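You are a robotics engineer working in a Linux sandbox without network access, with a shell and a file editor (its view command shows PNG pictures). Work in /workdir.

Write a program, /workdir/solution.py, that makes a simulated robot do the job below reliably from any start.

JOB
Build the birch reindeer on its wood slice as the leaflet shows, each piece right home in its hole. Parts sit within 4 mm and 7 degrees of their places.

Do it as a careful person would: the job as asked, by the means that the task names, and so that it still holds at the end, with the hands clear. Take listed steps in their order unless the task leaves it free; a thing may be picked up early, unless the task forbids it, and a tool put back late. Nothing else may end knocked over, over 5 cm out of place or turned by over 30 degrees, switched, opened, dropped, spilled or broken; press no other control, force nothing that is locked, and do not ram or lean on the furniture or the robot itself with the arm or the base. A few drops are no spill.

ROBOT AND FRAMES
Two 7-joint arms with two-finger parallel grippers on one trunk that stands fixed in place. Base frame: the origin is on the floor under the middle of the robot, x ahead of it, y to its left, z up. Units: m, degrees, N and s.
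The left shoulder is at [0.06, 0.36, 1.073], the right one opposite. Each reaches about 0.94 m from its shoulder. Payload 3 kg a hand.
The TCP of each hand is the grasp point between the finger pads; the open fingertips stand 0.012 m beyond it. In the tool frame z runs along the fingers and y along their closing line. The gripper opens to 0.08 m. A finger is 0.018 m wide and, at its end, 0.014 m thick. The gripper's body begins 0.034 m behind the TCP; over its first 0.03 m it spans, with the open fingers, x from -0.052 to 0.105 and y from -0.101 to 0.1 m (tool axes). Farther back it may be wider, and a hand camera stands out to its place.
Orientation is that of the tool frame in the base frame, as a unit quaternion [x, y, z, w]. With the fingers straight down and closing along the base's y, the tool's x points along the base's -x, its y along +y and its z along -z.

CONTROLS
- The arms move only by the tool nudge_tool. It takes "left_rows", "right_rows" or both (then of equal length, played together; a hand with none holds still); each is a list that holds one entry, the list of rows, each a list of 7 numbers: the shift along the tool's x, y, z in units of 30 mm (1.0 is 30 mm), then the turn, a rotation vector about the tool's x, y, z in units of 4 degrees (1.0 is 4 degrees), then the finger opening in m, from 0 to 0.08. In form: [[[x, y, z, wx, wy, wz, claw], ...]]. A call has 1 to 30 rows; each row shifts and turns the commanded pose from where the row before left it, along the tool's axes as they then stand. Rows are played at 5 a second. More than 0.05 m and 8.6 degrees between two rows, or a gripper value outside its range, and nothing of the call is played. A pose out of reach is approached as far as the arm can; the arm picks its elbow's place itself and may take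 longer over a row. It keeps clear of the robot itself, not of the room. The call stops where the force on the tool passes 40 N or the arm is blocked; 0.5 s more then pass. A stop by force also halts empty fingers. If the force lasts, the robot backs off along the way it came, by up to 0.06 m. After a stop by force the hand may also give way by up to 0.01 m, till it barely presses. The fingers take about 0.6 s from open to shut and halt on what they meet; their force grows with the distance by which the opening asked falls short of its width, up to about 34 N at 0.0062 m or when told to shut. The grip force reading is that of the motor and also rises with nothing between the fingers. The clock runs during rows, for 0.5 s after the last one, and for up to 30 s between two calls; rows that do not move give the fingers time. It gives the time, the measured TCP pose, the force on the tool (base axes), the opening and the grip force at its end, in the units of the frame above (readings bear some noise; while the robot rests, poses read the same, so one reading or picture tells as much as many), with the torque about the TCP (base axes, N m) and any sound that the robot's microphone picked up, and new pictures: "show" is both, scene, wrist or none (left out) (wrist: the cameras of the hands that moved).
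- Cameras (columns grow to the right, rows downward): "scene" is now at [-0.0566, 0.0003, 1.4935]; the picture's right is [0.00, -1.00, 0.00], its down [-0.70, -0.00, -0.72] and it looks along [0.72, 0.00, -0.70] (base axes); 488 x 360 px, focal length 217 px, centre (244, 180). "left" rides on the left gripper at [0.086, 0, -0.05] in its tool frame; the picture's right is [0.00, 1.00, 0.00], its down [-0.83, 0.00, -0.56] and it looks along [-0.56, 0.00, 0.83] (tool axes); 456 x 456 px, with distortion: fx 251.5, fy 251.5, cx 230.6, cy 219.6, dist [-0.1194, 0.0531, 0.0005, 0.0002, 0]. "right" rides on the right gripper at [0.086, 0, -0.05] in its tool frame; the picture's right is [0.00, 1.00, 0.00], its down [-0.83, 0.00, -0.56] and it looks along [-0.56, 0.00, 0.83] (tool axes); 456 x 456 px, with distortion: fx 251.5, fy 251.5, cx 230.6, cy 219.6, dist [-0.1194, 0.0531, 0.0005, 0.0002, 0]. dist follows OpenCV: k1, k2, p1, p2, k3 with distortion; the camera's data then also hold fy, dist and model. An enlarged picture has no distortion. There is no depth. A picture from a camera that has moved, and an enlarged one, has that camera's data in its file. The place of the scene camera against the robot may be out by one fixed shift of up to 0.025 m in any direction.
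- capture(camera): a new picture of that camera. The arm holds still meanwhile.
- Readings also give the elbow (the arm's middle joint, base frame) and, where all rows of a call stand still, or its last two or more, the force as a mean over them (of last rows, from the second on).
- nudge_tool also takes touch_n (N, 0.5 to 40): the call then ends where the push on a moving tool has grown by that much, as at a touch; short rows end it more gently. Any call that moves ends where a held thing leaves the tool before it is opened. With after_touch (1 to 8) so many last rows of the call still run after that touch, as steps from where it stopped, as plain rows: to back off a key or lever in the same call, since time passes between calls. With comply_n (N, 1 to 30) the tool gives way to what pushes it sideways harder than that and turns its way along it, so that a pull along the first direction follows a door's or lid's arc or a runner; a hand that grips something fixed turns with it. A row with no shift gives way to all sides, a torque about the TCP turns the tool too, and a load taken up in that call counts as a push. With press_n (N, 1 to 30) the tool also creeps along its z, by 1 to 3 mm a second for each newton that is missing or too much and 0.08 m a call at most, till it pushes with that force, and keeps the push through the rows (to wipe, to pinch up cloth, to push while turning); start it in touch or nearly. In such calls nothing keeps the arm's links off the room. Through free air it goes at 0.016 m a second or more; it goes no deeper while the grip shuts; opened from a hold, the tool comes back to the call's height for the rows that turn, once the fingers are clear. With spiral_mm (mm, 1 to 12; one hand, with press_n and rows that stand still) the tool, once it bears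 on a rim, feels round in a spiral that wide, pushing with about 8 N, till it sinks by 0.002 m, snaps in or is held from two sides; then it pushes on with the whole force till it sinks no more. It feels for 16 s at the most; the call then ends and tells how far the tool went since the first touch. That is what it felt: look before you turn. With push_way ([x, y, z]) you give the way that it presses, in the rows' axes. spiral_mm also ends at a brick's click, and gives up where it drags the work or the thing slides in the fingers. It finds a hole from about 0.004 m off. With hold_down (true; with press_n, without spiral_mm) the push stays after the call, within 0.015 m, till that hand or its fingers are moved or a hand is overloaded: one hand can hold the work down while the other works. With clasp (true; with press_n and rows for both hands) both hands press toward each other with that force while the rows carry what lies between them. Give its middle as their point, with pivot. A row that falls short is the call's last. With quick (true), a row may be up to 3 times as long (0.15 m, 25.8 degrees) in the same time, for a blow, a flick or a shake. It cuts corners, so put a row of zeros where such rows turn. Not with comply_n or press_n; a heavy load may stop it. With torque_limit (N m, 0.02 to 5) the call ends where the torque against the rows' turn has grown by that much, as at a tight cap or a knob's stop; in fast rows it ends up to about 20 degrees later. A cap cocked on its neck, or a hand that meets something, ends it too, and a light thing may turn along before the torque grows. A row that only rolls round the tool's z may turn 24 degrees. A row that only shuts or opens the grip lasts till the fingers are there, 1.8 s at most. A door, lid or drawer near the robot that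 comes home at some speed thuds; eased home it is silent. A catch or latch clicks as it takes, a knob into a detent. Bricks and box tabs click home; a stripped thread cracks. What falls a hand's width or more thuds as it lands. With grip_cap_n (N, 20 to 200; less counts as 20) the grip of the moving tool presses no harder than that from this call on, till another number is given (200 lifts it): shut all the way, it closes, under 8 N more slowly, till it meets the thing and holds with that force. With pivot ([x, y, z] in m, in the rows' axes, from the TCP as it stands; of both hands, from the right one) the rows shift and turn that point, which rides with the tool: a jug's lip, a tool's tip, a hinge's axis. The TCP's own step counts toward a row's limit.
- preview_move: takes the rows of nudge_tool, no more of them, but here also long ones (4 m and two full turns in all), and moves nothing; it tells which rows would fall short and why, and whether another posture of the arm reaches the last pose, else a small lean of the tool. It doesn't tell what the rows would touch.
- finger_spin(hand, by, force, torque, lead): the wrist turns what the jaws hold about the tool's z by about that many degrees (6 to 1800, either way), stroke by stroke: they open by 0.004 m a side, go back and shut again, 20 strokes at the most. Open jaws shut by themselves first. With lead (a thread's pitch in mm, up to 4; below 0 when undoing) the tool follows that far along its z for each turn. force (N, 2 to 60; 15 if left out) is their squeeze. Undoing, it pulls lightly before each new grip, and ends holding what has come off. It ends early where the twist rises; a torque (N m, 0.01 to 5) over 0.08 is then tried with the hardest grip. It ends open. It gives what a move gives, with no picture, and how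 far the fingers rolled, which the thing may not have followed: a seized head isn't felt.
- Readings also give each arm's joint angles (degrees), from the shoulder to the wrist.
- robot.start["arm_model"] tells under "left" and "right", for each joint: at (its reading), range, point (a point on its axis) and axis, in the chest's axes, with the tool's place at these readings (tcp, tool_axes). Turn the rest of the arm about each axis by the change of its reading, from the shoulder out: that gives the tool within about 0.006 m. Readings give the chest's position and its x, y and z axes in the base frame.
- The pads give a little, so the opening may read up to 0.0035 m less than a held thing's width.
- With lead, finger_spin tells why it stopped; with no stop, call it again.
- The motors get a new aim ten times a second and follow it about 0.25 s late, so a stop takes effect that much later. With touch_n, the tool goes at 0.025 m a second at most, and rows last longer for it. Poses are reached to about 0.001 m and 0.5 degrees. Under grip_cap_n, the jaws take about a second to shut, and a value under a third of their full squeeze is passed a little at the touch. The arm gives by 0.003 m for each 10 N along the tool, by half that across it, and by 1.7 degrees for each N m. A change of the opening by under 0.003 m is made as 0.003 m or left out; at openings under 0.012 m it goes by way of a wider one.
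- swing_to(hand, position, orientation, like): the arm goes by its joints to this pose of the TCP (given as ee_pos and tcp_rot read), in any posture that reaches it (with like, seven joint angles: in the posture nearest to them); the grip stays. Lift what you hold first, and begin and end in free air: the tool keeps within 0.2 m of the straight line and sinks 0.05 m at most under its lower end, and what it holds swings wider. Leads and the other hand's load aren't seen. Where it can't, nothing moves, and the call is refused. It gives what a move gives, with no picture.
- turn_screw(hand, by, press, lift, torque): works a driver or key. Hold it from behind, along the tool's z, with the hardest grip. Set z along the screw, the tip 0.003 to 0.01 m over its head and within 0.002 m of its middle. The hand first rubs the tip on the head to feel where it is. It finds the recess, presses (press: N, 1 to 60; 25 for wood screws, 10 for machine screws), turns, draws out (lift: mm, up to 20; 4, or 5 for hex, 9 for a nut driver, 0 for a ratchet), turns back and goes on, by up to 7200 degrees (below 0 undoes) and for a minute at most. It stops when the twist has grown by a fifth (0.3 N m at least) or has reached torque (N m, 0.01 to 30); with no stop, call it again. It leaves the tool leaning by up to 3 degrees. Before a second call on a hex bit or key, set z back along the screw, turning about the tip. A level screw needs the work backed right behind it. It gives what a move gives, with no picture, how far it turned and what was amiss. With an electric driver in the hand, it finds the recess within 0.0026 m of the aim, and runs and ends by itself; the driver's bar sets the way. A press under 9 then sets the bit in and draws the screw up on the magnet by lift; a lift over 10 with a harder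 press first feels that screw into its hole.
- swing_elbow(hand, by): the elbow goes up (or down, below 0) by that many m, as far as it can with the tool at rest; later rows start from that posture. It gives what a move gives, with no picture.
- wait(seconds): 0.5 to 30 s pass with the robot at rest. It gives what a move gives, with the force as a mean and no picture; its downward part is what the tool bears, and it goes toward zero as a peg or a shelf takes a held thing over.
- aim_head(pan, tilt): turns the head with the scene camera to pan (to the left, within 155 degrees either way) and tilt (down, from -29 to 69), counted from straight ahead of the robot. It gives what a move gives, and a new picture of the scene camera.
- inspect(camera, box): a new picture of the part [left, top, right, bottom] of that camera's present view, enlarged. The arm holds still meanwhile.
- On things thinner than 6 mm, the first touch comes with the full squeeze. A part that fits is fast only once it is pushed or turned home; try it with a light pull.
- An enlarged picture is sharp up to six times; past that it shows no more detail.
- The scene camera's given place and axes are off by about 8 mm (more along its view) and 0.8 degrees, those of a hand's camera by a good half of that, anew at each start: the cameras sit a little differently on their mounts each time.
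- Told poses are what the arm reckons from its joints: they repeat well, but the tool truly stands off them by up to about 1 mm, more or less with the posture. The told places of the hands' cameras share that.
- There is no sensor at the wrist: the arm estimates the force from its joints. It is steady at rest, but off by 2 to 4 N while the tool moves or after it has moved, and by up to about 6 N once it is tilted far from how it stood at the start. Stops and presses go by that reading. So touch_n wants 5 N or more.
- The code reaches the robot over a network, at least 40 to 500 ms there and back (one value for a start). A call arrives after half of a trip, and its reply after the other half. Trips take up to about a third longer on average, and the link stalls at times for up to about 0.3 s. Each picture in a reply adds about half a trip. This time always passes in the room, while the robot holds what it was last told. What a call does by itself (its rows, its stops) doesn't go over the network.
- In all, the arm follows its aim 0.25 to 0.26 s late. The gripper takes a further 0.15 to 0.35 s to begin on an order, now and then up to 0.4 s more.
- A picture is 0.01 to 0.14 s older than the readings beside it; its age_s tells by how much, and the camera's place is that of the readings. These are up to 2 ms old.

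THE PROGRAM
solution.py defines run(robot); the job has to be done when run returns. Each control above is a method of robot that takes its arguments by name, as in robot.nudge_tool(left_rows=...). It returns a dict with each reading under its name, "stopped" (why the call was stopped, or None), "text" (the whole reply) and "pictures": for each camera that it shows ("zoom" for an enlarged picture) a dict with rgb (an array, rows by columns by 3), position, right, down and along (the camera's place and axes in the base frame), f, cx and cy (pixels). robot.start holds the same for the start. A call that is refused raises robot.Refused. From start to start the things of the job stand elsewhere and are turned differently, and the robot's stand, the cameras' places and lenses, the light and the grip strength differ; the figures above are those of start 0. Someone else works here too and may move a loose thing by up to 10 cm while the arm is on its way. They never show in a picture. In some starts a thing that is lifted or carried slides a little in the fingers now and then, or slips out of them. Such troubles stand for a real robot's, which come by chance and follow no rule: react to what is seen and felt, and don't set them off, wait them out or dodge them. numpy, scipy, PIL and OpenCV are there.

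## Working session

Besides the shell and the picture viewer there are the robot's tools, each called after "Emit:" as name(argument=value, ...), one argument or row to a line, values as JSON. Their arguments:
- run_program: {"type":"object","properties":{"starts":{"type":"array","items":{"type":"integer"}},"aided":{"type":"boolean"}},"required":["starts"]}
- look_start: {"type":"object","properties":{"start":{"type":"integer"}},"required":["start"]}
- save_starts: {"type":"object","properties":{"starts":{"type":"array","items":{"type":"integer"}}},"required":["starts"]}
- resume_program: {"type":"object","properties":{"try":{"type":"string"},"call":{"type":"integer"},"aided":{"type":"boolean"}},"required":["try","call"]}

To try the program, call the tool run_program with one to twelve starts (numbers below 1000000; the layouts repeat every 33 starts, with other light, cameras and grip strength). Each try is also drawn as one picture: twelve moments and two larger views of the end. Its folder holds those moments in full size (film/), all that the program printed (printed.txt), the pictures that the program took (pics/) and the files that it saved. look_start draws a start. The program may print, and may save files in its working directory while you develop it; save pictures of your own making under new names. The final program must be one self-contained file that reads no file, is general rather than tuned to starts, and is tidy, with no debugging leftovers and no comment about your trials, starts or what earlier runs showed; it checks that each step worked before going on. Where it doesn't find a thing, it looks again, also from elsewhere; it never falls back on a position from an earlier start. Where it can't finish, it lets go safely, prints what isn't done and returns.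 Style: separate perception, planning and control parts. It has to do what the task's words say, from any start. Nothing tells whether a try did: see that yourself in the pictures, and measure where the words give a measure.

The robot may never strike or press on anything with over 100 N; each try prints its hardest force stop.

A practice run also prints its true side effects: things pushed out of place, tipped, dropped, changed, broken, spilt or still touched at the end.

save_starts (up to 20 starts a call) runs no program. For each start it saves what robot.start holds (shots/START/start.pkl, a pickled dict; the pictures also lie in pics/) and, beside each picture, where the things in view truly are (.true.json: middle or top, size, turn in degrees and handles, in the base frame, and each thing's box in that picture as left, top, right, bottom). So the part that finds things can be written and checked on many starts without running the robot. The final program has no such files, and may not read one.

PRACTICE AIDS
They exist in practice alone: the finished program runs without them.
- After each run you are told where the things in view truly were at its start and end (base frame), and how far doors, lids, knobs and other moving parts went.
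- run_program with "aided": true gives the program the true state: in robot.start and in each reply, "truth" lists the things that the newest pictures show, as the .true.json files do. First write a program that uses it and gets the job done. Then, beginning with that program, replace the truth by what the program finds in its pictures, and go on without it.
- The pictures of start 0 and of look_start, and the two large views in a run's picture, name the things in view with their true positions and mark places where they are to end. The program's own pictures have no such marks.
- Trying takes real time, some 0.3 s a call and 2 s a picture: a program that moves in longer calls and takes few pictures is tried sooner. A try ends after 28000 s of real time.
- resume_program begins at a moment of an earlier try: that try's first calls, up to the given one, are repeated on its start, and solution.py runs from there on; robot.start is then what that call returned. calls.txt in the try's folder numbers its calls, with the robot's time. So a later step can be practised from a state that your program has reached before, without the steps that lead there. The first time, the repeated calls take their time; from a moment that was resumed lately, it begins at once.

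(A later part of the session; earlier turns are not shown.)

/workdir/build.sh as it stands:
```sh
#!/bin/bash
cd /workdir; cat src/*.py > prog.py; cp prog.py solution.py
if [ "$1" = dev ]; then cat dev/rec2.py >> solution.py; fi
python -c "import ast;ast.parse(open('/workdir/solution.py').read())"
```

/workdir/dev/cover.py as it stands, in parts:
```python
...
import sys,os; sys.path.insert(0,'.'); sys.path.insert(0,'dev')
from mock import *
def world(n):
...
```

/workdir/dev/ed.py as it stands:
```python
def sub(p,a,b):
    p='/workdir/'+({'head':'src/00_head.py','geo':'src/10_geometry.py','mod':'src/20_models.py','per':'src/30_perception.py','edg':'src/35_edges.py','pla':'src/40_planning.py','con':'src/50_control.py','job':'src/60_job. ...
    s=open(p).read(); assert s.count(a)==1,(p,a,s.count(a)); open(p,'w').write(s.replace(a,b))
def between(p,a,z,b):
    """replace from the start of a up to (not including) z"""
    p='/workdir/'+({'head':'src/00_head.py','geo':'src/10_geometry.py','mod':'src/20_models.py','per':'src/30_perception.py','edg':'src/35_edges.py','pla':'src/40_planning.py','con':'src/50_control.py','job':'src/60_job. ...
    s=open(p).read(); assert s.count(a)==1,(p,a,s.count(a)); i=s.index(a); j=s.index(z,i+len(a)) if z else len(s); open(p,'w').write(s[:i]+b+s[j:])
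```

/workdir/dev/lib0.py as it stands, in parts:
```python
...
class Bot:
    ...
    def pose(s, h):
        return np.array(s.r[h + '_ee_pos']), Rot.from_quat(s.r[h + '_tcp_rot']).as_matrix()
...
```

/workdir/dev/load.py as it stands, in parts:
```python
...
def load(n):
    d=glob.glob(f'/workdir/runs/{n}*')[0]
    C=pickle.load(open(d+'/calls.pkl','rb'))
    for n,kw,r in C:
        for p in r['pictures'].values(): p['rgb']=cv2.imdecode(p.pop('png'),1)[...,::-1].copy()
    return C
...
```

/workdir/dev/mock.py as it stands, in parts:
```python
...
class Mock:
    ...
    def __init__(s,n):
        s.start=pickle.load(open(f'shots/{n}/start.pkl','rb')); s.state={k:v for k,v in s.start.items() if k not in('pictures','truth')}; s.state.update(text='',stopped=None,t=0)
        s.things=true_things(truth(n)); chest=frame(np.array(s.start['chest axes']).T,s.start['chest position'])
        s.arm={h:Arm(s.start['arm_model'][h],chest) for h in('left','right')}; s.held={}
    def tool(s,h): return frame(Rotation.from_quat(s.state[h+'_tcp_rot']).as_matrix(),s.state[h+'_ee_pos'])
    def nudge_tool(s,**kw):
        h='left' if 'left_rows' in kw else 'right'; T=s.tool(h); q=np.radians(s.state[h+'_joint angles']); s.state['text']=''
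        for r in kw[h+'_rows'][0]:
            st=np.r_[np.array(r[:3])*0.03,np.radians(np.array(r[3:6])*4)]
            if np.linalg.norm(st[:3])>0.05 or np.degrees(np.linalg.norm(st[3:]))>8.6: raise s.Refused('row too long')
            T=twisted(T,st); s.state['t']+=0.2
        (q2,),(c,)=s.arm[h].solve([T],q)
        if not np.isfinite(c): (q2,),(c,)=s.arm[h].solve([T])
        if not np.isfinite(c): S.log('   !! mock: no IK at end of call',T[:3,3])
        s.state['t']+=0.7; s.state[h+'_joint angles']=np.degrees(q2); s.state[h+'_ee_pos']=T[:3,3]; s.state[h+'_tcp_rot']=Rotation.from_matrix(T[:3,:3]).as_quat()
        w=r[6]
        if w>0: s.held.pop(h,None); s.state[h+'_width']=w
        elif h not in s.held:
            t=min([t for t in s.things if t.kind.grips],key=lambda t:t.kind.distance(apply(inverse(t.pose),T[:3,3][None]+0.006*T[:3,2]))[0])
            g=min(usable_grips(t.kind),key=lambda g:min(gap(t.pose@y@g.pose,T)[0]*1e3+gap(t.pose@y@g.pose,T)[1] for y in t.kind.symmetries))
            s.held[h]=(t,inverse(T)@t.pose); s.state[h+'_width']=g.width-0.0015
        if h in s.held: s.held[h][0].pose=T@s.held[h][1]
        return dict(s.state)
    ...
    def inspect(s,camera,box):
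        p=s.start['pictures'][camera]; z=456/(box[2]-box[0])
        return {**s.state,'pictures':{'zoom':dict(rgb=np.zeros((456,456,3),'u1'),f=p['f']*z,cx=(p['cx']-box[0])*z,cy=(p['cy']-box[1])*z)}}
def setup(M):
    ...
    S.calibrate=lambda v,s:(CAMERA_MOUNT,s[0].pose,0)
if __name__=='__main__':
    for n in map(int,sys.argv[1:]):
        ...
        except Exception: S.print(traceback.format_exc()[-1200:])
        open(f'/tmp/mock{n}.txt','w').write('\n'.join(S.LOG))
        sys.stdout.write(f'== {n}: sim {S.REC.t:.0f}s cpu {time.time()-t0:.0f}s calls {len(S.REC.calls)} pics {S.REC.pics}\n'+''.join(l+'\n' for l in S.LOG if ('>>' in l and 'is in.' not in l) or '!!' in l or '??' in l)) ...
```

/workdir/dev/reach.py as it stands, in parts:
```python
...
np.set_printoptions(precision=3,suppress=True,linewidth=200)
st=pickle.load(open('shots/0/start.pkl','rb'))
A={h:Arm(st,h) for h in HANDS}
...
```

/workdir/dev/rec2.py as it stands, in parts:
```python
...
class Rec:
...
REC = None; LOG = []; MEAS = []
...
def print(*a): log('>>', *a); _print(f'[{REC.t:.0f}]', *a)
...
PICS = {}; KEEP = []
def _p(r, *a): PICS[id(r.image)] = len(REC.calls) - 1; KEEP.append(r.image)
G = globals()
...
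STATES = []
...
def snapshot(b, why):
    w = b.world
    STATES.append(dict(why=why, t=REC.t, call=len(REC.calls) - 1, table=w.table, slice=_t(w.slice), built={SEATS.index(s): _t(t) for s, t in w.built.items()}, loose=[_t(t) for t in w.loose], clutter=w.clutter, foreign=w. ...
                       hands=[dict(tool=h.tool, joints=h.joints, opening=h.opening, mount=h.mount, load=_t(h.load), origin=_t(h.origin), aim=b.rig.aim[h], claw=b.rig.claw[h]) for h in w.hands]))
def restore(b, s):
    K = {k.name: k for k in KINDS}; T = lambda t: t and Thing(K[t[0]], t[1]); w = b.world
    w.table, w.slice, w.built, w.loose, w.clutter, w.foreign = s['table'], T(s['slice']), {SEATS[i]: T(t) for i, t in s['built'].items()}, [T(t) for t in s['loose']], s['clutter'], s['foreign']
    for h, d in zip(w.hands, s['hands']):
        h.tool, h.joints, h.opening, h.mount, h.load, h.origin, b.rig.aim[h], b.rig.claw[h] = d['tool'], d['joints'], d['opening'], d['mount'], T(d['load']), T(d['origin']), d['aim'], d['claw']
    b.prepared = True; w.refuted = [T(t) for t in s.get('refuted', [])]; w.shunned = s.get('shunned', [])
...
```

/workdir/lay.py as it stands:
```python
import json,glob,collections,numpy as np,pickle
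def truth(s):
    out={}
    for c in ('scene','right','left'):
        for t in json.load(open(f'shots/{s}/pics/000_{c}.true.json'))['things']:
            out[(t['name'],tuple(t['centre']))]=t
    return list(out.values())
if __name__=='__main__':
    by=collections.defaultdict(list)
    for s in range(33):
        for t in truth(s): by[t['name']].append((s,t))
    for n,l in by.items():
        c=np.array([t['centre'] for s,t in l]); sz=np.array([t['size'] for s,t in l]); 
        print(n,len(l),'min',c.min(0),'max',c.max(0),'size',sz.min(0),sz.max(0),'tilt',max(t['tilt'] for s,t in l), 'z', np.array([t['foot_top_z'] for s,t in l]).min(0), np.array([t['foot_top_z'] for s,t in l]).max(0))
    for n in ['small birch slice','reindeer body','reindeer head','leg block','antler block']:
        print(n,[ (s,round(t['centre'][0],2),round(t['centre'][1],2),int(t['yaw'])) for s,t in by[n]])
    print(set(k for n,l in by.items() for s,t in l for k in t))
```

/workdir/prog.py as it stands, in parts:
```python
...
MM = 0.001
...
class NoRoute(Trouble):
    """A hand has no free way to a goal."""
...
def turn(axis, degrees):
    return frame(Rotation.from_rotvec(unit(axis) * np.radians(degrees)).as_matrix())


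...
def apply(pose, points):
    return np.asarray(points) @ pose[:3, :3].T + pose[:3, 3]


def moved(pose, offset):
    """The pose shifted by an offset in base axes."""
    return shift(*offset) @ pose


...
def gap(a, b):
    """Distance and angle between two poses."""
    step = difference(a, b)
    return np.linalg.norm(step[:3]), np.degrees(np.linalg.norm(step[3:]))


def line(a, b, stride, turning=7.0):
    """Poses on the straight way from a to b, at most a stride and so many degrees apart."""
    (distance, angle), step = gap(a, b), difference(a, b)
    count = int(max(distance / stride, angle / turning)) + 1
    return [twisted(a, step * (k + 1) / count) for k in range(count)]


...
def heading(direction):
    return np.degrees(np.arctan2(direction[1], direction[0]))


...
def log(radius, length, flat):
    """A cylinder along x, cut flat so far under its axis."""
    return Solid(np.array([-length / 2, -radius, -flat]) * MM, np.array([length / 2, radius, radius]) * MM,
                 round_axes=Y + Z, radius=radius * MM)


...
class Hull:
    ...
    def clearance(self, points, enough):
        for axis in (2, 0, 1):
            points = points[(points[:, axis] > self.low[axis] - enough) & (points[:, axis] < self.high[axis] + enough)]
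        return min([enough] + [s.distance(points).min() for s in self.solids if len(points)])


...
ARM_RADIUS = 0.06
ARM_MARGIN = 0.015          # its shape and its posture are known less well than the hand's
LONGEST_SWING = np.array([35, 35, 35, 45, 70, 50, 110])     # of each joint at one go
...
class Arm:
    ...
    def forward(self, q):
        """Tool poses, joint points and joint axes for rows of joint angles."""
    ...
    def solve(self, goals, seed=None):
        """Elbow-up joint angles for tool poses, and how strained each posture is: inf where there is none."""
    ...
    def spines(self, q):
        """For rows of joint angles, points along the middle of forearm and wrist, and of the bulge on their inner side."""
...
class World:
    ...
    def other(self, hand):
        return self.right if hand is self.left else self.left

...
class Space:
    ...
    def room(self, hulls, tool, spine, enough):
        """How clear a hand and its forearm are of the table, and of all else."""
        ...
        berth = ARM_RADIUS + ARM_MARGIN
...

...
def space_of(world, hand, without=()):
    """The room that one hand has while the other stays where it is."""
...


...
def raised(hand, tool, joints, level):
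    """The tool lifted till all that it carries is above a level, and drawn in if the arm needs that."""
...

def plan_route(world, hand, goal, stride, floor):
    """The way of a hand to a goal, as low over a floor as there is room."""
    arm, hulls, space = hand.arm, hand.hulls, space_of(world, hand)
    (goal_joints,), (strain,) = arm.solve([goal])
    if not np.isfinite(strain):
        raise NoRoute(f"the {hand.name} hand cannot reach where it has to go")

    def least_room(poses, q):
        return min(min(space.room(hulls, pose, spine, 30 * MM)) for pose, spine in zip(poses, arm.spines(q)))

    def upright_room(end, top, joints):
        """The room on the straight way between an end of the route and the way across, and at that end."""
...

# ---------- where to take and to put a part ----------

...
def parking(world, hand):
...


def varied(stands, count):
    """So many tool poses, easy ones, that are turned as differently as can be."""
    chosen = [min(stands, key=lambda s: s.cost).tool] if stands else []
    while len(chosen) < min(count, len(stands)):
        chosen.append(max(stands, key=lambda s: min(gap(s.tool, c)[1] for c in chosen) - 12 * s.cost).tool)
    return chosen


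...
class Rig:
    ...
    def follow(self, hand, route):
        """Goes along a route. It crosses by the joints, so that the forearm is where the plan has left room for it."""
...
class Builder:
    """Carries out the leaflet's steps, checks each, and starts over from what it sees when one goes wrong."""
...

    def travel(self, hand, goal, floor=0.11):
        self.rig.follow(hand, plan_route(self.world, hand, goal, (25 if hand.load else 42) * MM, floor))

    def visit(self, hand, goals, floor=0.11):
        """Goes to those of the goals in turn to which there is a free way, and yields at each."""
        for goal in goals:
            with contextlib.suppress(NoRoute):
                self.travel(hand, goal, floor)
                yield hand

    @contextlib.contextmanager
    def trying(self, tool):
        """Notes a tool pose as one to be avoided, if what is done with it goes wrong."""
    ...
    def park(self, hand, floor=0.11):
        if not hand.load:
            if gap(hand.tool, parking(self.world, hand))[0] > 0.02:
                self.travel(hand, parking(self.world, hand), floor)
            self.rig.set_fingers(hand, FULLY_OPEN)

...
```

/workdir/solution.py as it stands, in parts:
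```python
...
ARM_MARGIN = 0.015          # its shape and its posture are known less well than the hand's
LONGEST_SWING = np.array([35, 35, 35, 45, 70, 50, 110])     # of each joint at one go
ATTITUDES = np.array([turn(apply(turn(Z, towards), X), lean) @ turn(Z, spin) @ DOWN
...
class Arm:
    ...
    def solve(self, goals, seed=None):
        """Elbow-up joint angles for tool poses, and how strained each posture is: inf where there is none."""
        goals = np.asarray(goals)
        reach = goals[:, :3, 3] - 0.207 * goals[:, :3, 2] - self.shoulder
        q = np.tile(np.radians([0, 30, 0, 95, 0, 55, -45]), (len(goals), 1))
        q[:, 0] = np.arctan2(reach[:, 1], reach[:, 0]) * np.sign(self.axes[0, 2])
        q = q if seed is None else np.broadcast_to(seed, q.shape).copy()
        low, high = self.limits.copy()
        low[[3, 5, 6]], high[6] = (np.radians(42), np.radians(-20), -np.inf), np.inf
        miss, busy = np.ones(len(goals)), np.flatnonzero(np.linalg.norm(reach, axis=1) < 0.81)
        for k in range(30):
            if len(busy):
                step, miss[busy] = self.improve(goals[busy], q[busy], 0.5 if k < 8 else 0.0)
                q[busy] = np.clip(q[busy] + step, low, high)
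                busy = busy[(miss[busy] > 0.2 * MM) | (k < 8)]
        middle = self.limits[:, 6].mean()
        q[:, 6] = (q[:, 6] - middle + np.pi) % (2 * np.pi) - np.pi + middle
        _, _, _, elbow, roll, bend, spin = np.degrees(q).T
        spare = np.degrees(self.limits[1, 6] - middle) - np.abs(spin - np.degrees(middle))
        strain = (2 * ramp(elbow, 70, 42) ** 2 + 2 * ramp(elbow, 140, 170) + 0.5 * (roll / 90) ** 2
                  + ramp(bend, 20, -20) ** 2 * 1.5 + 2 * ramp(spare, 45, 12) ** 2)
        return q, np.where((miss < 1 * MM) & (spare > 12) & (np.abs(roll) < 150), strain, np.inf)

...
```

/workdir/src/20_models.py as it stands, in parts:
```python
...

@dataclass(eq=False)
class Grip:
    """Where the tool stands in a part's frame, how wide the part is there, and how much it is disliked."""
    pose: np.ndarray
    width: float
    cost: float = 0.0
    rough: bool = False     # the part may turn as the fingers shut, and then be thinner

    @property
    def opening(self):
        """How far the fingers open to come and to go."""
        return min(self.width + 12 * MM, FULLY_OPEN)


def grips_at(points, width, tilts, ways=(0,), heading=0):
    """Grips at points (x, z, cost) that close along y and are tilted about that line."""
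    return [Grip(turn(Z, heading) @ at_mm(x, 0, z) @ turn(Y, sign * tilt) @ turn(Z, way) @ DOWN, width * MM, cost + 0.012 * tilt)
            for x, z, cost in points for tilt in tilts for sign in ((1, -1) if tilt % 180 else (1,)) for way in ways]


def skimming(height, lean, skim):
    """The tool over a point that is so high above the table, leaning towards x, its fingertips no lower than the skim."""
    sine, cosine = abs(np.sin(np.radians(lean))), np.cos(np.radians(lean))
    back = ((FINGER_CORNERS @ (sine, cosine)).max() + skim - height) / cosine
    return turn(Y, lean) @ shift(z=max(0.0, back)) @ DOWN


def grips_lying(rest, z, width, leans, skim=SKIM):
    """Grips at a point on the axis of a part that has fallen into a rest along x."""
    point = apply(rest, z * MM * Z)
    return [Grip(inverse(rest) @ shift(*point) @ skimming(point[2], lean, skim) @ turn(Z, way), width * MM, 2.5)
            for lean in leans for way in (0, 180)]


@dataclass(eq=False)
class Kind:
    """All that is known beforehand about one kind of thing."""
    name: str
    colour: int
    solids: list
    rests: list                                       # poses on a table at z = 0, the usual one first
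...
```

```bash
cd /workdir && python - <<'E'
import sys; sys.path.insert(0,'dev')
from ed import *
sub('dev/mock.py',"""        open(f'/tmp/mock{n}.txt','w').write('\\n'.join(S.LOG))""","""        open(f'/tmp/mock{n}.txt','w').write('\\n'.join(S.LOG)); pickle.dump(FAILS,open(f'/tmp/mockfail{n}.pkl','wb')); FAILS.clear(); S.STATES.clear()""")
sub('dev/mock.py',"""if __name__=='__main__':""","""FAILS=[]
_travel=Builder.travel
def travel(b,hand,goal,floor=0.11):
    try: plan_route(b.world,hand,goal,0.03,floor)
    except NoRoute as e:
        S.snapshot(b,'fail'); FAILS.append((S.STATES[-1],hand.name,goal,floor,sys._getframe(1).f_code.co_name)); S.log('   ?? no route',hand.name,sys._getframe(1).f_code.co_name,len(FAILS)-1)
    _travel(b,hand,goal,floor)
Builder.travel=travel
def failed(n,k):
    M=Mock(n); S.REC=S.Rec(M); b=Builder(M); s,h,goal,floor,why=pickle.load(open(f'/tmp/mockfail{n}.pkl','rb'))[k]; S.restore(b,s); return b,getattr(b.world,h),goal,floor,why
if __name__=='__main__':""")
E
export OMP_NUM_THREADS=1; (python dev/mock.py 29 4 > /tmp/a.txt 2>&1 & python dev/mock.py 24 > /tmp/b.txt 2>&1; wait); cat /tmp/a.txt /tmp/b.txt | cut -c1-120 | awk '!s[$2$3$4$5$6$7$8]++'
```

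```text
== 29: sim 765s cpu 61s calls 579 pics 102
 412.8    ?? no route right visit 0
 570.7    ?? no route right visit 1
 753.4    ?? no route right park 2
 753.4 >> Setback: there is no free way for the right hand.
 753.4    ?? no route right park 3
 753.4    ?? no route right park 4
 753.4    ?? no route right park 5
 753.4    ?? no route right park 6
 753.4    ?? no route right park 7
 753.4    ?? no route right park 8
 753.4    ?? no route right park 9
 765.3 >> Not done: the final check
== 4: sim 971s cpu 63s calls 721 pics 128
 727.0    ?? no route right pass_on 0
 752.9 >> The antler is in its hole after all.
 752.9    ?? few samples nose 17
 752.9    ?? few samples leg 0
 752.9    ?? no route left put_down 1
 777.9    ?? no route left put_down 2
 802.9    ?? no route left put_down 3
 885.6    ?? few samples nose 20
 885.6    ?? few samples leg 13
 885.6    ?? few samples leg 16
 970.6 >> The reindeer is built, and every piece was seen in its place.
== 24: sim 724s cpu 91s calls 553 pics 96
 626.6    ?? no route left visit 0
 723.9    ?? no route left put_in 1
 723.9    ?? no route left back_away 2
 723.9    ?? no route left back_away 3
 723.9    ?? no route left put_down 4
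 723.9    ?? no route left put_down 5
 723.9    ?? no route left put_down 6
 723.9    ?? no route left put_down 7
 723.9    ?? no route left put_down 8
 723.9    ?? no route left put_down 9
 723.9 >> Not done: clearing the left hand, as there is no free way for the left hand.
 723.9 >> Not done: nose
```

```bash
cd /workdir && cat > dev/why.py <<'E'
import sys; sys.path.insert(0,'dev')
from mock import *
def why(b,hand,goal,floor):
    w=b.world; arm,hulls,space=hand.arm,hand.hulls,space_of(w,hand)
    (gq,),_=arm.solve([goal])
    def parts(pose,q):
        sp=arm.spines(q[None])[0]; d=space.tree.query(sp)[0]-ARM_RADIUS-ARM_MARGIN
        return np.array([space.room(hulls,pose,sp,0.03)[0],d.min(),d.argmin()*1e-3]+[h.clearance((space.points-pose[:3,3])@pose[:3,:3],0.03) for h in hulls])*1e3
    print('from',hand.tool[:3,3],'z',hand.tool[:3,2],'load',hand.load and hand.load.kind.name,'q',np.degrees(hand.joints).round())
    print('to',goal[:3,3],'z',goal[:3,2],'q',np.degrees(gq).round(), 'slice',w.slice.position,'other',w.other(hand).tool[:3,3])
    for level in w.table+np.array([0.11,0.19,0.27,0.39]):
        (a,qa),(bb,qb)=raised(hand,hand.tool,hand.joints,level),raised(hand,goal,gq,level)
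        for name,end,top,j in (('up',hand.tool,a,hand.joints),('down',goal,bb,gq)):
            ps=[end]+line(end,top,0.015); q,_=arm.solve(ps,j); r=np.array([parts(p,x) for p,x in zip(ps,q)]); k=np.delete(r,2,1).min(1).argmin()
            print(f'{level-w.table:.2f}',name,'start',r[0].round(),'worst',k,r[k].round())
        q=np.linspace(qa,qb,29); r=np.array([parts(p,x) for p,x in zip(arm.forward(q)[0],q)]); k=np.delete(r,2,1).min(1).argmin(); print('     across',k,r[k].round())
if __name__=='__main__':
  for a in sys.argv[1:]:
    n,k=map(int,a.split(':')); b,hand,goal,floor,w=failed(n,k); sys.stdout.write(f'== {a} {w}\n'); why(b,hand,goal,floor)
E
sed -i 's/^from mock import \*/from mock import *\nfrom builtins import print/' dev/why.py; python dev/why.py 29:2 24:1 4:0 4:1
```

```text
== 29:2 park
from [0.64 0.1  0.92] z [ 0.91 -0.07 -0.42] load None q [  49.   36.   -6.  100. -100.   42.  100.]
to [ 0.5  -0.5   1.06] z [ 0.  0. -1.] q [-18. -14.  -1. 136.  -0.  58. -18.] slice [0.8  0.12 0.76] other [0.65 0.07 1.07]
0.11 up start [113.  37.   2.  30.  30.  30.] worst 0 [113.  37.   2.  30.  30.  30.]
0.11 down start [308. 287.   7.  30.  30.  30.] worst 0 [308. 287.   7.  30.  30.  30.]
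     across 7 [185. -41.  11.  30. -14.  30.]
0.19 up start [113.  37.   2.  30.  30.  30.] worst 6 [190.  -4.   1.  30.   4.  30.]
0.19 down start [308. 287.   7.  30.  30.  30.] worst 0 [308. 287.   7.  30.  30.  30.]
     across 7 [239. -53.  11.  30. -22.  30.]
0.27 up start [113.  37.   2.  30.  30.  30.] worst 11 [270. -55.   0.  -0. -13.  30.]
0.27 down start [308. 287.   7.  30.  30.  30.] worst 0 [308. 287.   7.  30.  30.  30.]
     across 2 [281. -59.   0.  -5. -20.   3.]
0.39 up start [113.  37.   2.  30.  30.  30.] worst 19 [390. -69.  10.  -5. -37.   6.]
0.39 down start [308. 287.   7.  30.  30.  30.] worst 0 [308. 287.   7.  30.  30.  30.]
     across 1 [394. -70.   0.  -6. -45.  -8.]
== 24:1 put_in
from [0.58 0.07 0.8 ] z [-0.43 -0.25 -0.87] load nose q [ 21.  40.   3. 100.  25.  61.  37.]
to [ 0.58 -0.09  0.88] z [ 0.91  0.26 -0.33] q [113.  85. -72. 112.   7.  17.  75.] slice [ 0.72 -0.04  0.76] other [ 0.5  -0.5   1.06]
0.11 up start [30. 43. 11. 30. 17. 30. 30.] worst 5 [97. 35. 11. 30.  1. 30. 30.]
0.11 down start [59. 95. 11. 30. 30. 30. 17.] worst 1 [72. 96. 11. 30. 30. 30. 15.]
     across 12 [-34.  29.  11.  11.   6.  30.  11.]
0.19 up start [30. 43. 11. 30. 17. 30. 30.] worst 4 [88. 34. 11. 30.  1. 30. 30.]
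0.19 down start [59. 95. 11. 30. 30. 30. 17.] worst 1 [73. 96. 11. 30. 30. 30. 15.]
     across 19 [ 73.  -3.  11.  30. -20.  30.  30.]
0.27 up start [30. 43. 11. 30. 17. 30. 30.] worst 7 [129.  43.  11.  30.   1.  30.  30.]
0.27 down start [59. 95. 11. 30. 30. 30. 17.] worst 1 [73. 96. 11. 30. 30. 30. 15.]
     across 9 [129.  11.  11.  30. -20.  30.  30.]
0.39 up start [30. 43. 11. 30. 17. 30. 30.] worst 4 [90. 34. 11. 30.  1. 30. 30.]
0.39 down start [59. 95. 11. 30. 30. 30. 17.] worst 1 [73. 96. 11. 30. 30. 30. 15.]
     across 0 [390. 243.  11.  30.  30.  30.  30.]
== 4:0 pass_on
from [ 0.5  -0.5   1.06] z [ 0.  0. -1.] load None q [-18. -14.  -0. 136.  -0.  58. -18.]
to [ 0.55 -0.08  0.91] z [-0.92  0.35  0.15] q [   4.   72.   15.   56.   46.  134. -152.] slice [0.76 0.12 0.76] other [ 0.5  -0.08  0.96]
0.11 up start [308. 242.   8.  30.  30.  30.] worst 0 [308. 242.   8.  30.  30.  30.]
0.11 down start [46. 39.  5. 26. 30. 30.] worst 4 [97. 59.  5.  1. 30. 30.]
     across 28 [110.  65.   4.   2.  30.  30.]
0.19 up start [308. 242.   8.  30.  30.  30.] worst 0 [308. 242.   8.  30.  30.  30.]
0.19 down start [46. 39.  5. 26. 30. 30.] worst 4 [104.  62.   5.   1.  30.  30.]
     across 28 [190.  87.  11.  21.  30.  30.]
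0.27 up start [308. 242.   8.  30.  30.  30.] worst 0 [308. 242.   8.  30.  30.  30.]
0.27 down start [46. 39.  5. 26. 30. 30.] worst 4 [106.  63.   5.   2.  30.  30.]
     across 0 [308. 242.   8.  30.  30.  30.]
0.39 up start [308. 242.   8.  30.  30.  30.] worst 0 [308. 242.   8.  30.  30.  30.]
0.39 down start [46. 39.  5. 26. 30. 30.] worst 4 [106.  63.   5.   2.  30.  30.]
     across 0 [390. 280.   9.  30.  30.  30.]
== 4:1 put_down
from [0.61 0.17 0.96] z [ 0.64 -0.   -0.77] load antler q [ 16.   8.  -3. 132. -87.   8.  68.]
to [ 0.78 -0.15  0.84] z [ 0.65 -0.28 -0.71] q [ 46.  71. -18.  59.   3.   8.  21.] slice [0.76 0.12 0.76] other [0.71 0.08 1.1 ]
0.11 up start [170.  39.  11.  30.  30.  30.  30.] worst 0 [170.  39.  11.  30.  30.  30.  30.]
0.11 down start [43. 72.  2. 30. 30. 30. 23.] worst 0 [43. 72.  2. 30. 30. 30. 23.]
     across 19 [145. -38.   1.  30. -10.  30.  30.]
0.19 up start [170.  39.  11.  30.  30.  30.  30.] worst 0 [170.  39.  11.  30.  30.  30.  30.]
0.19 down start [43. 72.  2. 30. 30. 30. 23.] worst 10 [190.  -2.   0.  30.  27.  30.  30.]
     across 17 [208. -73.   0.  30. -39.  16.  30.]
0.27 up start [170.  39.  11.  30.  30.  30.  30.] worst 7 [270.  19.  11.  30.  22.  30.  30.]
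0.27 down start [43. 72.  2. 30. 30. 30. 23.] worst 16 [270. -41.   2.  30.   6.  30.  30.]
     across 18 [292. -72.  10.  17. -42. -12.  30.]
0.39 up start [170.  39.  11.  30.  30.  30.  30.] worst 15 [390. -10.  11.  26. -19.  30.  12.]
0.39 down start [43. 72.  2. 30. 30. 30. 23.] worst 22 [361. -71.   8.  30.  22.  30.  30.]
     across 26 [399. -73.   8.  30.   5.  27.  30.]
```

```bash
cd /workdir && python - <<'E'
import sys; sys.path.insert(0,'dev')
from ed import *
between('pla','''@dataclass
class Route:''','''# ---------- where to take and to put a part''','''@dataclass
class Route:
    """Tool poses on the way up, tool poses with their joint angles across, and tool poses on the way down."""
    up: list
    across: list
    down: list


def steps_aside(tool):
    """Offsets by which a hand may get out from under something before it rises; the first is none."""
    level = [apply(turn(Z, heading(-tool[:3, 2]) + angle), X) for angle in (0, 60, -60, 120, -120, 180)]
    return [0 * Z] + [length * way for length in (0.05, 0.1) for way in (-tool[:3, 2], *level)]


def polyline(corners, stride):
    return [pose for a, b in zip(corners, corners[1:]) if gap(a, b)[0] > 0.1 * MM for pose in line(a, b, stride)]


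def plan_route(world, hand, goal, stride, floor):
    """The way of a hand to a goal, as low over a floor as there is room."""
    arm, hulls, space = hand.arm, hand.hulls, space_of(world, hand)
    (goal_joints,), (strain,) = arm.solve([goal])
    if not np.isfinite(strain):
        raise NoRoute(f"the {hand.name} hand cannot reach where it has to go")

    def rooms(poses, q):
        return (min(space.room(hulls, pose, spine, 30 * MM)) for pose, spine in zip(poses, arm.spines(q)))

    def ascent(end, joints, offsets, level, needed):
        """The corners of a way from an end of the route up to a level, and the joint angles there. Offsets
        that lead to no free way are struck off, as they would not for a higher level either."""
        needed = min(needed, next(rooms([end], joints[None])) - 1 * MM)
        while offsets:
            foot = moved(end, offsets[0])
            top, top_joints = raised(hand, foot, joints, level)
            poses = polyline([end, foot, top], 15 * MM) + [top]
            q, strain = arm.solve(poses, joints)
            if (np.isfinite(strain).all() or not offsets[0].any()) and all(room >= needed for room in rooms(poses, q)):
                return [end, foot, top], top_joints
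            del offsets[0]
        return None, None

    levels = ([0.0] if gap(hand.tool, goal)[0] < 0.1 else []) + list(world.table + np.arange(floor, 0.42, 0.04))
    for wide, narrow in ((25 * MM, 8 * MM), (10 * MM, 2 * MM)):
        exits, entries = steps_aside(hand.tool), steps_aside(goal)
        for level in levels:
            (up, qa), (down, qb) = (ascent(hand.tool, hand.joints, exits, level, narrow),
                                    ascent(goal, goal_joints, entries, level, narrow))
            if not (up and down):
                break
            swings = int((np.degrees(np.abs(qb - qa)) / LONGEST_SWING).max()) + 1
            q = np.linspace(qa, qb, 14 * swings + 1)
            poses = arm.forward(q)[0]
            if all(room >= wide for room in rooms(poses, q)):
                across = list(zip([*poses[14:-1:14], down[-1]], q[14::14]))
                return Route(polyline(up, stride), across, polyline(down[::-1], stride))
    raise NoRoute(f"there is no free way for the {hand.name} hand")


''')
sub('job','''    def travel(self, hand, goal, floor=0.11):
        self.rig.follow(hand, plan_route(self.world, hand, goal, (25 if hand.load else 42) * MM, floor))
''','''    def travel(self, hand, goal, floor=0.11):
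        """Goes to a goal. The other hand makes way if it has to and is empty."""
        world, other = self.world, self.world.other(hand)
        try:
            route = plan_route(world, hand, goal, floor)
        except NoRoute:
            if other.load or is_parked(world, other):
                raise
            self.rig.follow(other, plan_route(world, other, parking(world, other), floor))
            route = plan_route(world, hand, goal, floor)
        self.rig.follow(hand, route)
''')
sub('job','''            if gap(hand.tool, parking(self.world, hand))[0] > 0.02:
''','''            if not is_parked(self.world, hand):
''')
sub('pla','''def varied(stands, count):''','''def is_parked(world, hand):
    return gap(hand.tool, parking(world, hand))[0] < 0.02


def varied(stands, count):''')
sub('pla','def plan_route(world, hand, goal, stride, floor):','def plan_route(world, hand, goal, floor):')
sub('pla','''    arm, hulls, space = hand.arm, hand.hulls, space_of(world, hand)
    (goal_joints,)''','''    arm, hulls, space, stride = hand.arm, hand.hulls, space_of(world, hand), (25 if hand.load else 42) * MM
    (goal_joints,)''')
sub('dev/mock.py','plan_route(b.world,hand,goal,0.03,floor)','plan_route(b.world,hand,goal,floor)')
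E
./build.sh dev; cat > /tmp/t.py <<'E'
import sys; sys.path.insert(0,'dev')
from mock import *
from builtins import print
for a in sys.argv[1:]:
    n,k=map(int,a.split(':')); b,hand,goal,floor,w=failed(n,k); t0=time.time()
    try: r=plan_route(b.world,hand,goal,floor); print(a,w,'ok',[p[:3,3] for p in r.up[::3]],len(r.across),[p[:3,3] for p in r.down[::3]])
    except NoRoute as e: print(a,w,e)
    print(round(time.time()-t0,1))
E
python /tmp/t.py 29:0 29:1 29:2 24:0 24:1 4:0 4:1; grep -n "plan_route" -r dev/*.py | cut -c1-140
```

```text
29:0 visit there is no free way for the right hand
0.7
29:1 visit there is no free way for the right hand
0.7
29:2 park there is no free way for the right hand
0.6
24:0 visit there is no free way for the left hand
0.8
24:1 put_in ok [array([0.6 , 0.08, 0.8 ]), array([0.62, 0.09, 0.85]), array([0.62, 0.09, 0.92]), array([0.62, 0.09, 0.99]), array([0.62, 0.09, 1.07]), array([0.62, 0.09, 1.14])] 3 [array([ 0.58, -0.09,  1.19]), array([ 0.58, -0.09,  1.12]), array([ 0.58, -0.09,  1.05]), array([ 0.58, -0.09,  0.98]), array([ 0.58, -0.09,  0.91])]
0.5
4:0 pass_on ok [] 3 [array([ 0.56, -0.13,  0.94]), array([ 0.55, -0.08,  0.91])]
0.1
4:1 put_down there is no free way for the left hand
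0.8
dev/mock.py:63:    try: plan_route(b.world,hand,goal,floor)
```

```bash
cd /workdir && export OMP_NUM_THREADS=1; (python dev/mock.py $(seq 0 2 32) > /tmp/a.txt 2>&1 & python dev/mock.py $(seq 1 2 31) > /tmp/b.txt 2>&1; wait); echo done
```

```text
Still running in the background as job /tmp/bash_jobs.1000/c6189939179f (pid 5276).
```

```bash
cd /workdir; ps aux | grep mock.py | grep -v grep | wc -l; cat /tmp/a.txt /tmp/b.txt | grep -v -E "few samples|every piece|no route .* visit" | cut -c1-110 | awk '!s[$2$3$4$5$6$7$8]++'
```

```text
2
== 0: sim 773s cpu 51s calls 585 pics 104
== 2: sim 797s cpu 61s calls 601 pics 104
== 4: sim 812s cpu 64s calls 595 pics 94
 786.6    ?? no route right park 0
 786.6 >> Setback: there is no free way for the right hand.
 792.3 >> Setback: the slice and what stands on it are not to be seen where they were.
 811.5 >> Setback: there is no place to put the antler down.
 811.5 >> Not done: clearing the left hand, as there is no place to put the antler down.
 811.5 >> Not done: antler, nose
== 6: sim 847s cpu 80s calls 636 pics 107
== 8: sim 791s cpu 57s calls 600 pics 104
== 10: sim 789s cpu 56s calls 598 pics 104
== 12: sim 780s cpu 61s calls 592 pics 104
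== 1: sim 767s cpu 61s calls 586 pics 104
== 3: sim 808s cpu 69s calls 602 pics 104
== 5: sim 739s cpu 51s calls 562 pics 104
 282.9 >> Setback: no leg is to be seen.
 345.4 >> The leg is in its hole after all.
 345.4 >> The body is in its hole after all.
== 7: sim 778s cpu 56s calls 593 pics 104
== 9: sim 785s cpu 53s calls 591 pics 104
== 11: sim 781s cpu 55s calls 595 pics 104
== 13: sim 785s cpu 45s calls 593 pics 104
```

```bash
cd /workdir; ps aux | grep mock.py | grep -v grep | wc -l; cat /tmp/a.txt /tmp/b.txt | grep -v -E "few samples|every piece|no route .* visit" | cut -c1-110 | awk '!s[$2$3$4$5$6$7$8]++' | tail -n +12; echo; sed -n '/fetch antler/,$p' /tmp/mock4.txt | tail -n 22 | cut -c1-140
```

```text
1
== 10: sim 789s cpu 56s calls 598 pics 104
== 12: sim 780s cpu 61s calls 592 pics 104
== 1: sim 767s cpu 61s calls 586 pics 104
== 3: sim 808s cpu 69s calls 602 pics 104
== 5: sim 739s cpu 51s calls 562 pics 104
 282.9 >> Setback: no leg is to be seen.
 345.4 >> The leg is in its hole after all.
 345.4 >> The body is in its hole after all.
== 7: sim 778s cpu 56s calls 593 pics 104
== 9: sim 785s cpu 53s calls 591 pics 104
== 11: sim 781s cpu 55s calls 595 pics 104
== 13: sim 785s cpu 45s calls 593 pics 104

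 797.5 plan_review [array([ 0.08, -0.24,  0.25]), array([-0.08, -0.24,  0.25])] 
 797.5    ?? no route right visit 5
 797.5    ?? no route right visit 6
 797.5 >> Setback: the slice and what stands on it are not to be seen where they were.
 797.5 -- S33 call 587 take_stock
 811.5 -- S34 call 594 put_down
 811.5 >> Setback: there is no place to put the antler down.
 811.5 -- S35 call 594 take_stock
 811.5 -- S36 call 594 put_down
 811.5 >> Setback: there is no place to put the antler down.
 811.5 -- S37 call 594 take_stock
 811.5 -- S38 call 594 put_down
 811.5 >> Setback: there is no place to put the antler down.
 811.5 -- S39 call 594 take_stock
 811.5 -- S40 call 594 put_down
 811.5 >> Setback: there is no place to put the antler down.
 811.5 -- S41 call 594 take_stock
 811.5 -- S42 call 594 put_down
 811.5 >> Setback: there is no place to put the antler down.
 811.5 -- S43 call 594 put_down
 811.5 >> Not done: clearing the left hand, as there is no place to put the antler down.
 811.5 >> Not done: antler, nose
```

```bash
cd /workdir; ps aux | grep mock.py | grep -v grep | cut -c1-160; grep "==" /tmp/a.txt /tmp/b.txt | tail -n 30 | cut -c1-60 | tr '\n' ';'; echo; grep -n -B8 -m1 "no route" /tmp/mock4.txt | cut -c1-150;  python dev/why.py 4:0 | head -n 14
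```

```text
/tmp/a.txt:== 0: sim 773s cpu 51s calls 585 pics 104;/tmp/a.txt:== 2: sim 797s cpu 61s calls 601 pics 104;/tmp/a.txt:== 4: sim 812s cpu 64s calls 595 pics 94;/tmp/a.txt:== 6: sim 847s cpu 80s calls 636 pics 107;/tmp/a.txt:== 8: sim 791s cpu 57s calls 600 pics 104;/tmp/a.txt:== 10: sim 789s cpu 56s calls 598 pics 104;/tmp/a.txt:== 12: sim 780s cpu 61s calls 592 pics 104;/tmp/b.txt:== 1: sim 767s cpu 61s calls 586 pics 104;/tmp/b.txt:== 3: sim 808s cpu 69s calls 602 pics 104;/tmp/b.txt:== 5: sim 739s cpu 51s calls 562 pics 104;/tmp/b.txt:== 7: sim 778s cpu 56s calls 593 pics 104;/tmp/b.txt:== 9: sim 785s cpu 53s calls 591 pics 104;/tmp/b.txt:== 11: sim 781s cpu 55s calls 595 pics 104;/tmp/b.txt:== 13: sim 785s cpu 45s calls 593 pics 104;
174- 716.3 home_in miss [ 0. -0.  0.] 0.00 
175- 717.2 take width 2.5 
176- 719.1 -- S22 call 537 pass_on
177- 740.9 home_in miss [ 0.  0. -0.] 0.00 
178- 741.8 take width 2.5 
179- 754.0 -- S23 call 560 pass_on
180- 781.9 home_in miss [ 0. -0. -0.] 0.00 
181- 782.8 take width 2.5 
182: 786.6    ?? no route right park 0
== 4:0 park
from [ 0.55 -0.05  0.97] z [ 0.85 -0.49 -0.17] load None q [126.  90. -80. 133.  15.  22.  86.]
to [ 0.5  -0.5   1.06] z [ 0.  0. -1.] q [-18. -14.  -1. 136.  -0.  58. -18.] slice [0.76 0.12 0.76] other [ 0.6  -0.08  1.  ]
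0.11 up start [133.  76.  11.  26.  30.  30.] worst 0 [133.  76.  11.  26.  30.  30.]
0.11 down start [308. 204.   7.  30.  30.  30.] worst 0 [308. 204.   7.  30.  30.  30.]
     across 11 [-30.  69.   1.  30.  30.  30.]
0.19 up start [133.  76.  11.  26.  30.  30.] worst 4 [186.  55.  11.  14.  30.  30.]
0.19 down start [308. 204.   7.  30.  30.  30.] worst 0 [308. 204.   7.  30.  30.  30.]
     across 3 [109.   0.  11.  30. -13.  30.]
0.27 up start [133.  76.  11.  26.  30.  30.] worst 10 [257. -19.  11.  -6.  -5.  30.]
0.27 down start [308. 204.   7.  30.  30.  30.] worst 0 [308. 204.   7.  30.  30.  30.]
     across 4 [153. -56.  11.  30. -25.  30.]
0.39 up start [133.  76.  11.  26.  30.  30.] worst 14 [306. -70.  10.  -5. -43.   7.]
0.39 down start [308. 204.   7.  30.  30.  30.] worst 0 [308. 204.   7.  30.  30.  30.]
```

```bash
cd /workdir; pkill -f dev/mock.py; free -m | head -2; python - <<'E'
import sys; sys.path.insert(0,'dev')
from ed import *
sub('dev/mock.py',"FAILS.clear(); S.STATES.clear()","FAILS.clear(); S.STATES.clear(); S.KEEP.clear(); S.MEAS.clear()")
sub('dev/mock.py',"rgb=np.zeros((456,456,3),'u1'),f=p","rgb=np.zeros((456,456,3),'u1'),f=p")
sub('rec',"PICS[id(r.image)] = len(REC.calls) - 1; KEEP.append(r.image)","PICS[id(r.image)] = len(REC.calls) - 1")
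import pickle,glob,numpy as np
Q=[]
for f in sorted(glob.glob('runs/*/calls.pkl'))[-14:]:
    for n,kw,r in pickle.load(open(f,'rb')):
        for h in('left','right'):
            if h+'_joint angles' in r: Q.append(r[h+'_joint angles'])
Q=np.array(Q); print(len(Q)); print(np.percentile(Q,[0,0.5,5,50,95,99.5,100],axis=0).round())
s=pickle.load(open('shots/0/start.pkl','rb')); print(s['arm_model']['left']['range'])
E
```

```text
               total        used        free      shared  buff/cache   available
Mem:            3984        2234        1675          13         293        1749
4088
[[-143.  -85. -128.   27. -132.    5. -206.]
 [-141.  -71. -126.   55.  -85.    8. -204.]
 [ -33.  -34.  -58.   64.  -38.   37. -175.]
 [  16.   29.   -7.  104.   -0.   60.  -21.]
 [  67.   57.   38.  150.   64.   84.   51.]
 [ 131.   66.  131.  150.   94.   96.   78.]
 [ 150.   68.  132.  151.   96.  110.  119.]]
[[-164.0, 164.0], [-99.0, 99.0], [-164.0, 164.0], [6.0, 174.0], [-164.0, 164.0], [-33.0, 179.0], [-209.0, 119.0]]
```

```bash
cd /workdir; free -m | head -2; python - <<'E'
import sys; sys.path.insert(0,'dev')
from ed import *
sub('pla','''        low, high = self.limits.copy()
        low[[3, 5, 6]], high[6] = (np.radians(42), np.radians(-20), -np.inf), np.inf
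''','''        low, high = np.clip(EASY_RANGE, *self.limits)
        low[6], high[6] = -np.inf, np.inf
''')
sub('pla','''LONGEST_SWING =''','''EASY_RANGE = np.radians([(-90, -99, -50, 42, -180, -20, -180), (80, 99, 50, 180, 180, 180, 180)])      # elbow up and out
LONGEST_SWING =''')
E
./build.sh dev; cat > dev/mockall.sh <<'E'
#!/bin/bash
cd /workdir; export OMP_NUM_THREADS=1; cp solution.py /tmp/mocksol.py; : > /tmp/all.txt
printf '%s\n' "$@" | xargs -P 2 -I{} sh -c 'python dev/mock.py {} >> /tmp/all.txt 2>&1'
grep -v -E "few samples|every piece|no route .* visit" /tmp/all.txt | cut -c1-110 | awk '/^==/{printf "%s%s ", $2, $4; next} !s[$2$3$4$5$6$7$8$9]++{print "\n" $0}'
E
chmod +x dev/mockall.sh; dev/mockall.sh 4 24 29 16 9 13 27 32
```

```text
               total        used        free      shared  buff/cache   available
Mem:            3984         340        3496          13         366        3643
4:870s 24:780s 
 750.8    ?? no route left park 1
29:784s 
 754.2    ?? no route right park 2
16:622s 
 335.6 >> Setback: no way was found to bring the body to its place.

 400.5 >> The body is in its hole after all.

 400.5 >> The neck is in its hole after all.

 400.5 >> The tail is in its hole after all.

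 400.5 >> The collar is in its hole after all.

 400.5 >> The head is in its hole after all.
9:766s 13:776s 27:774s 32:782s 
```

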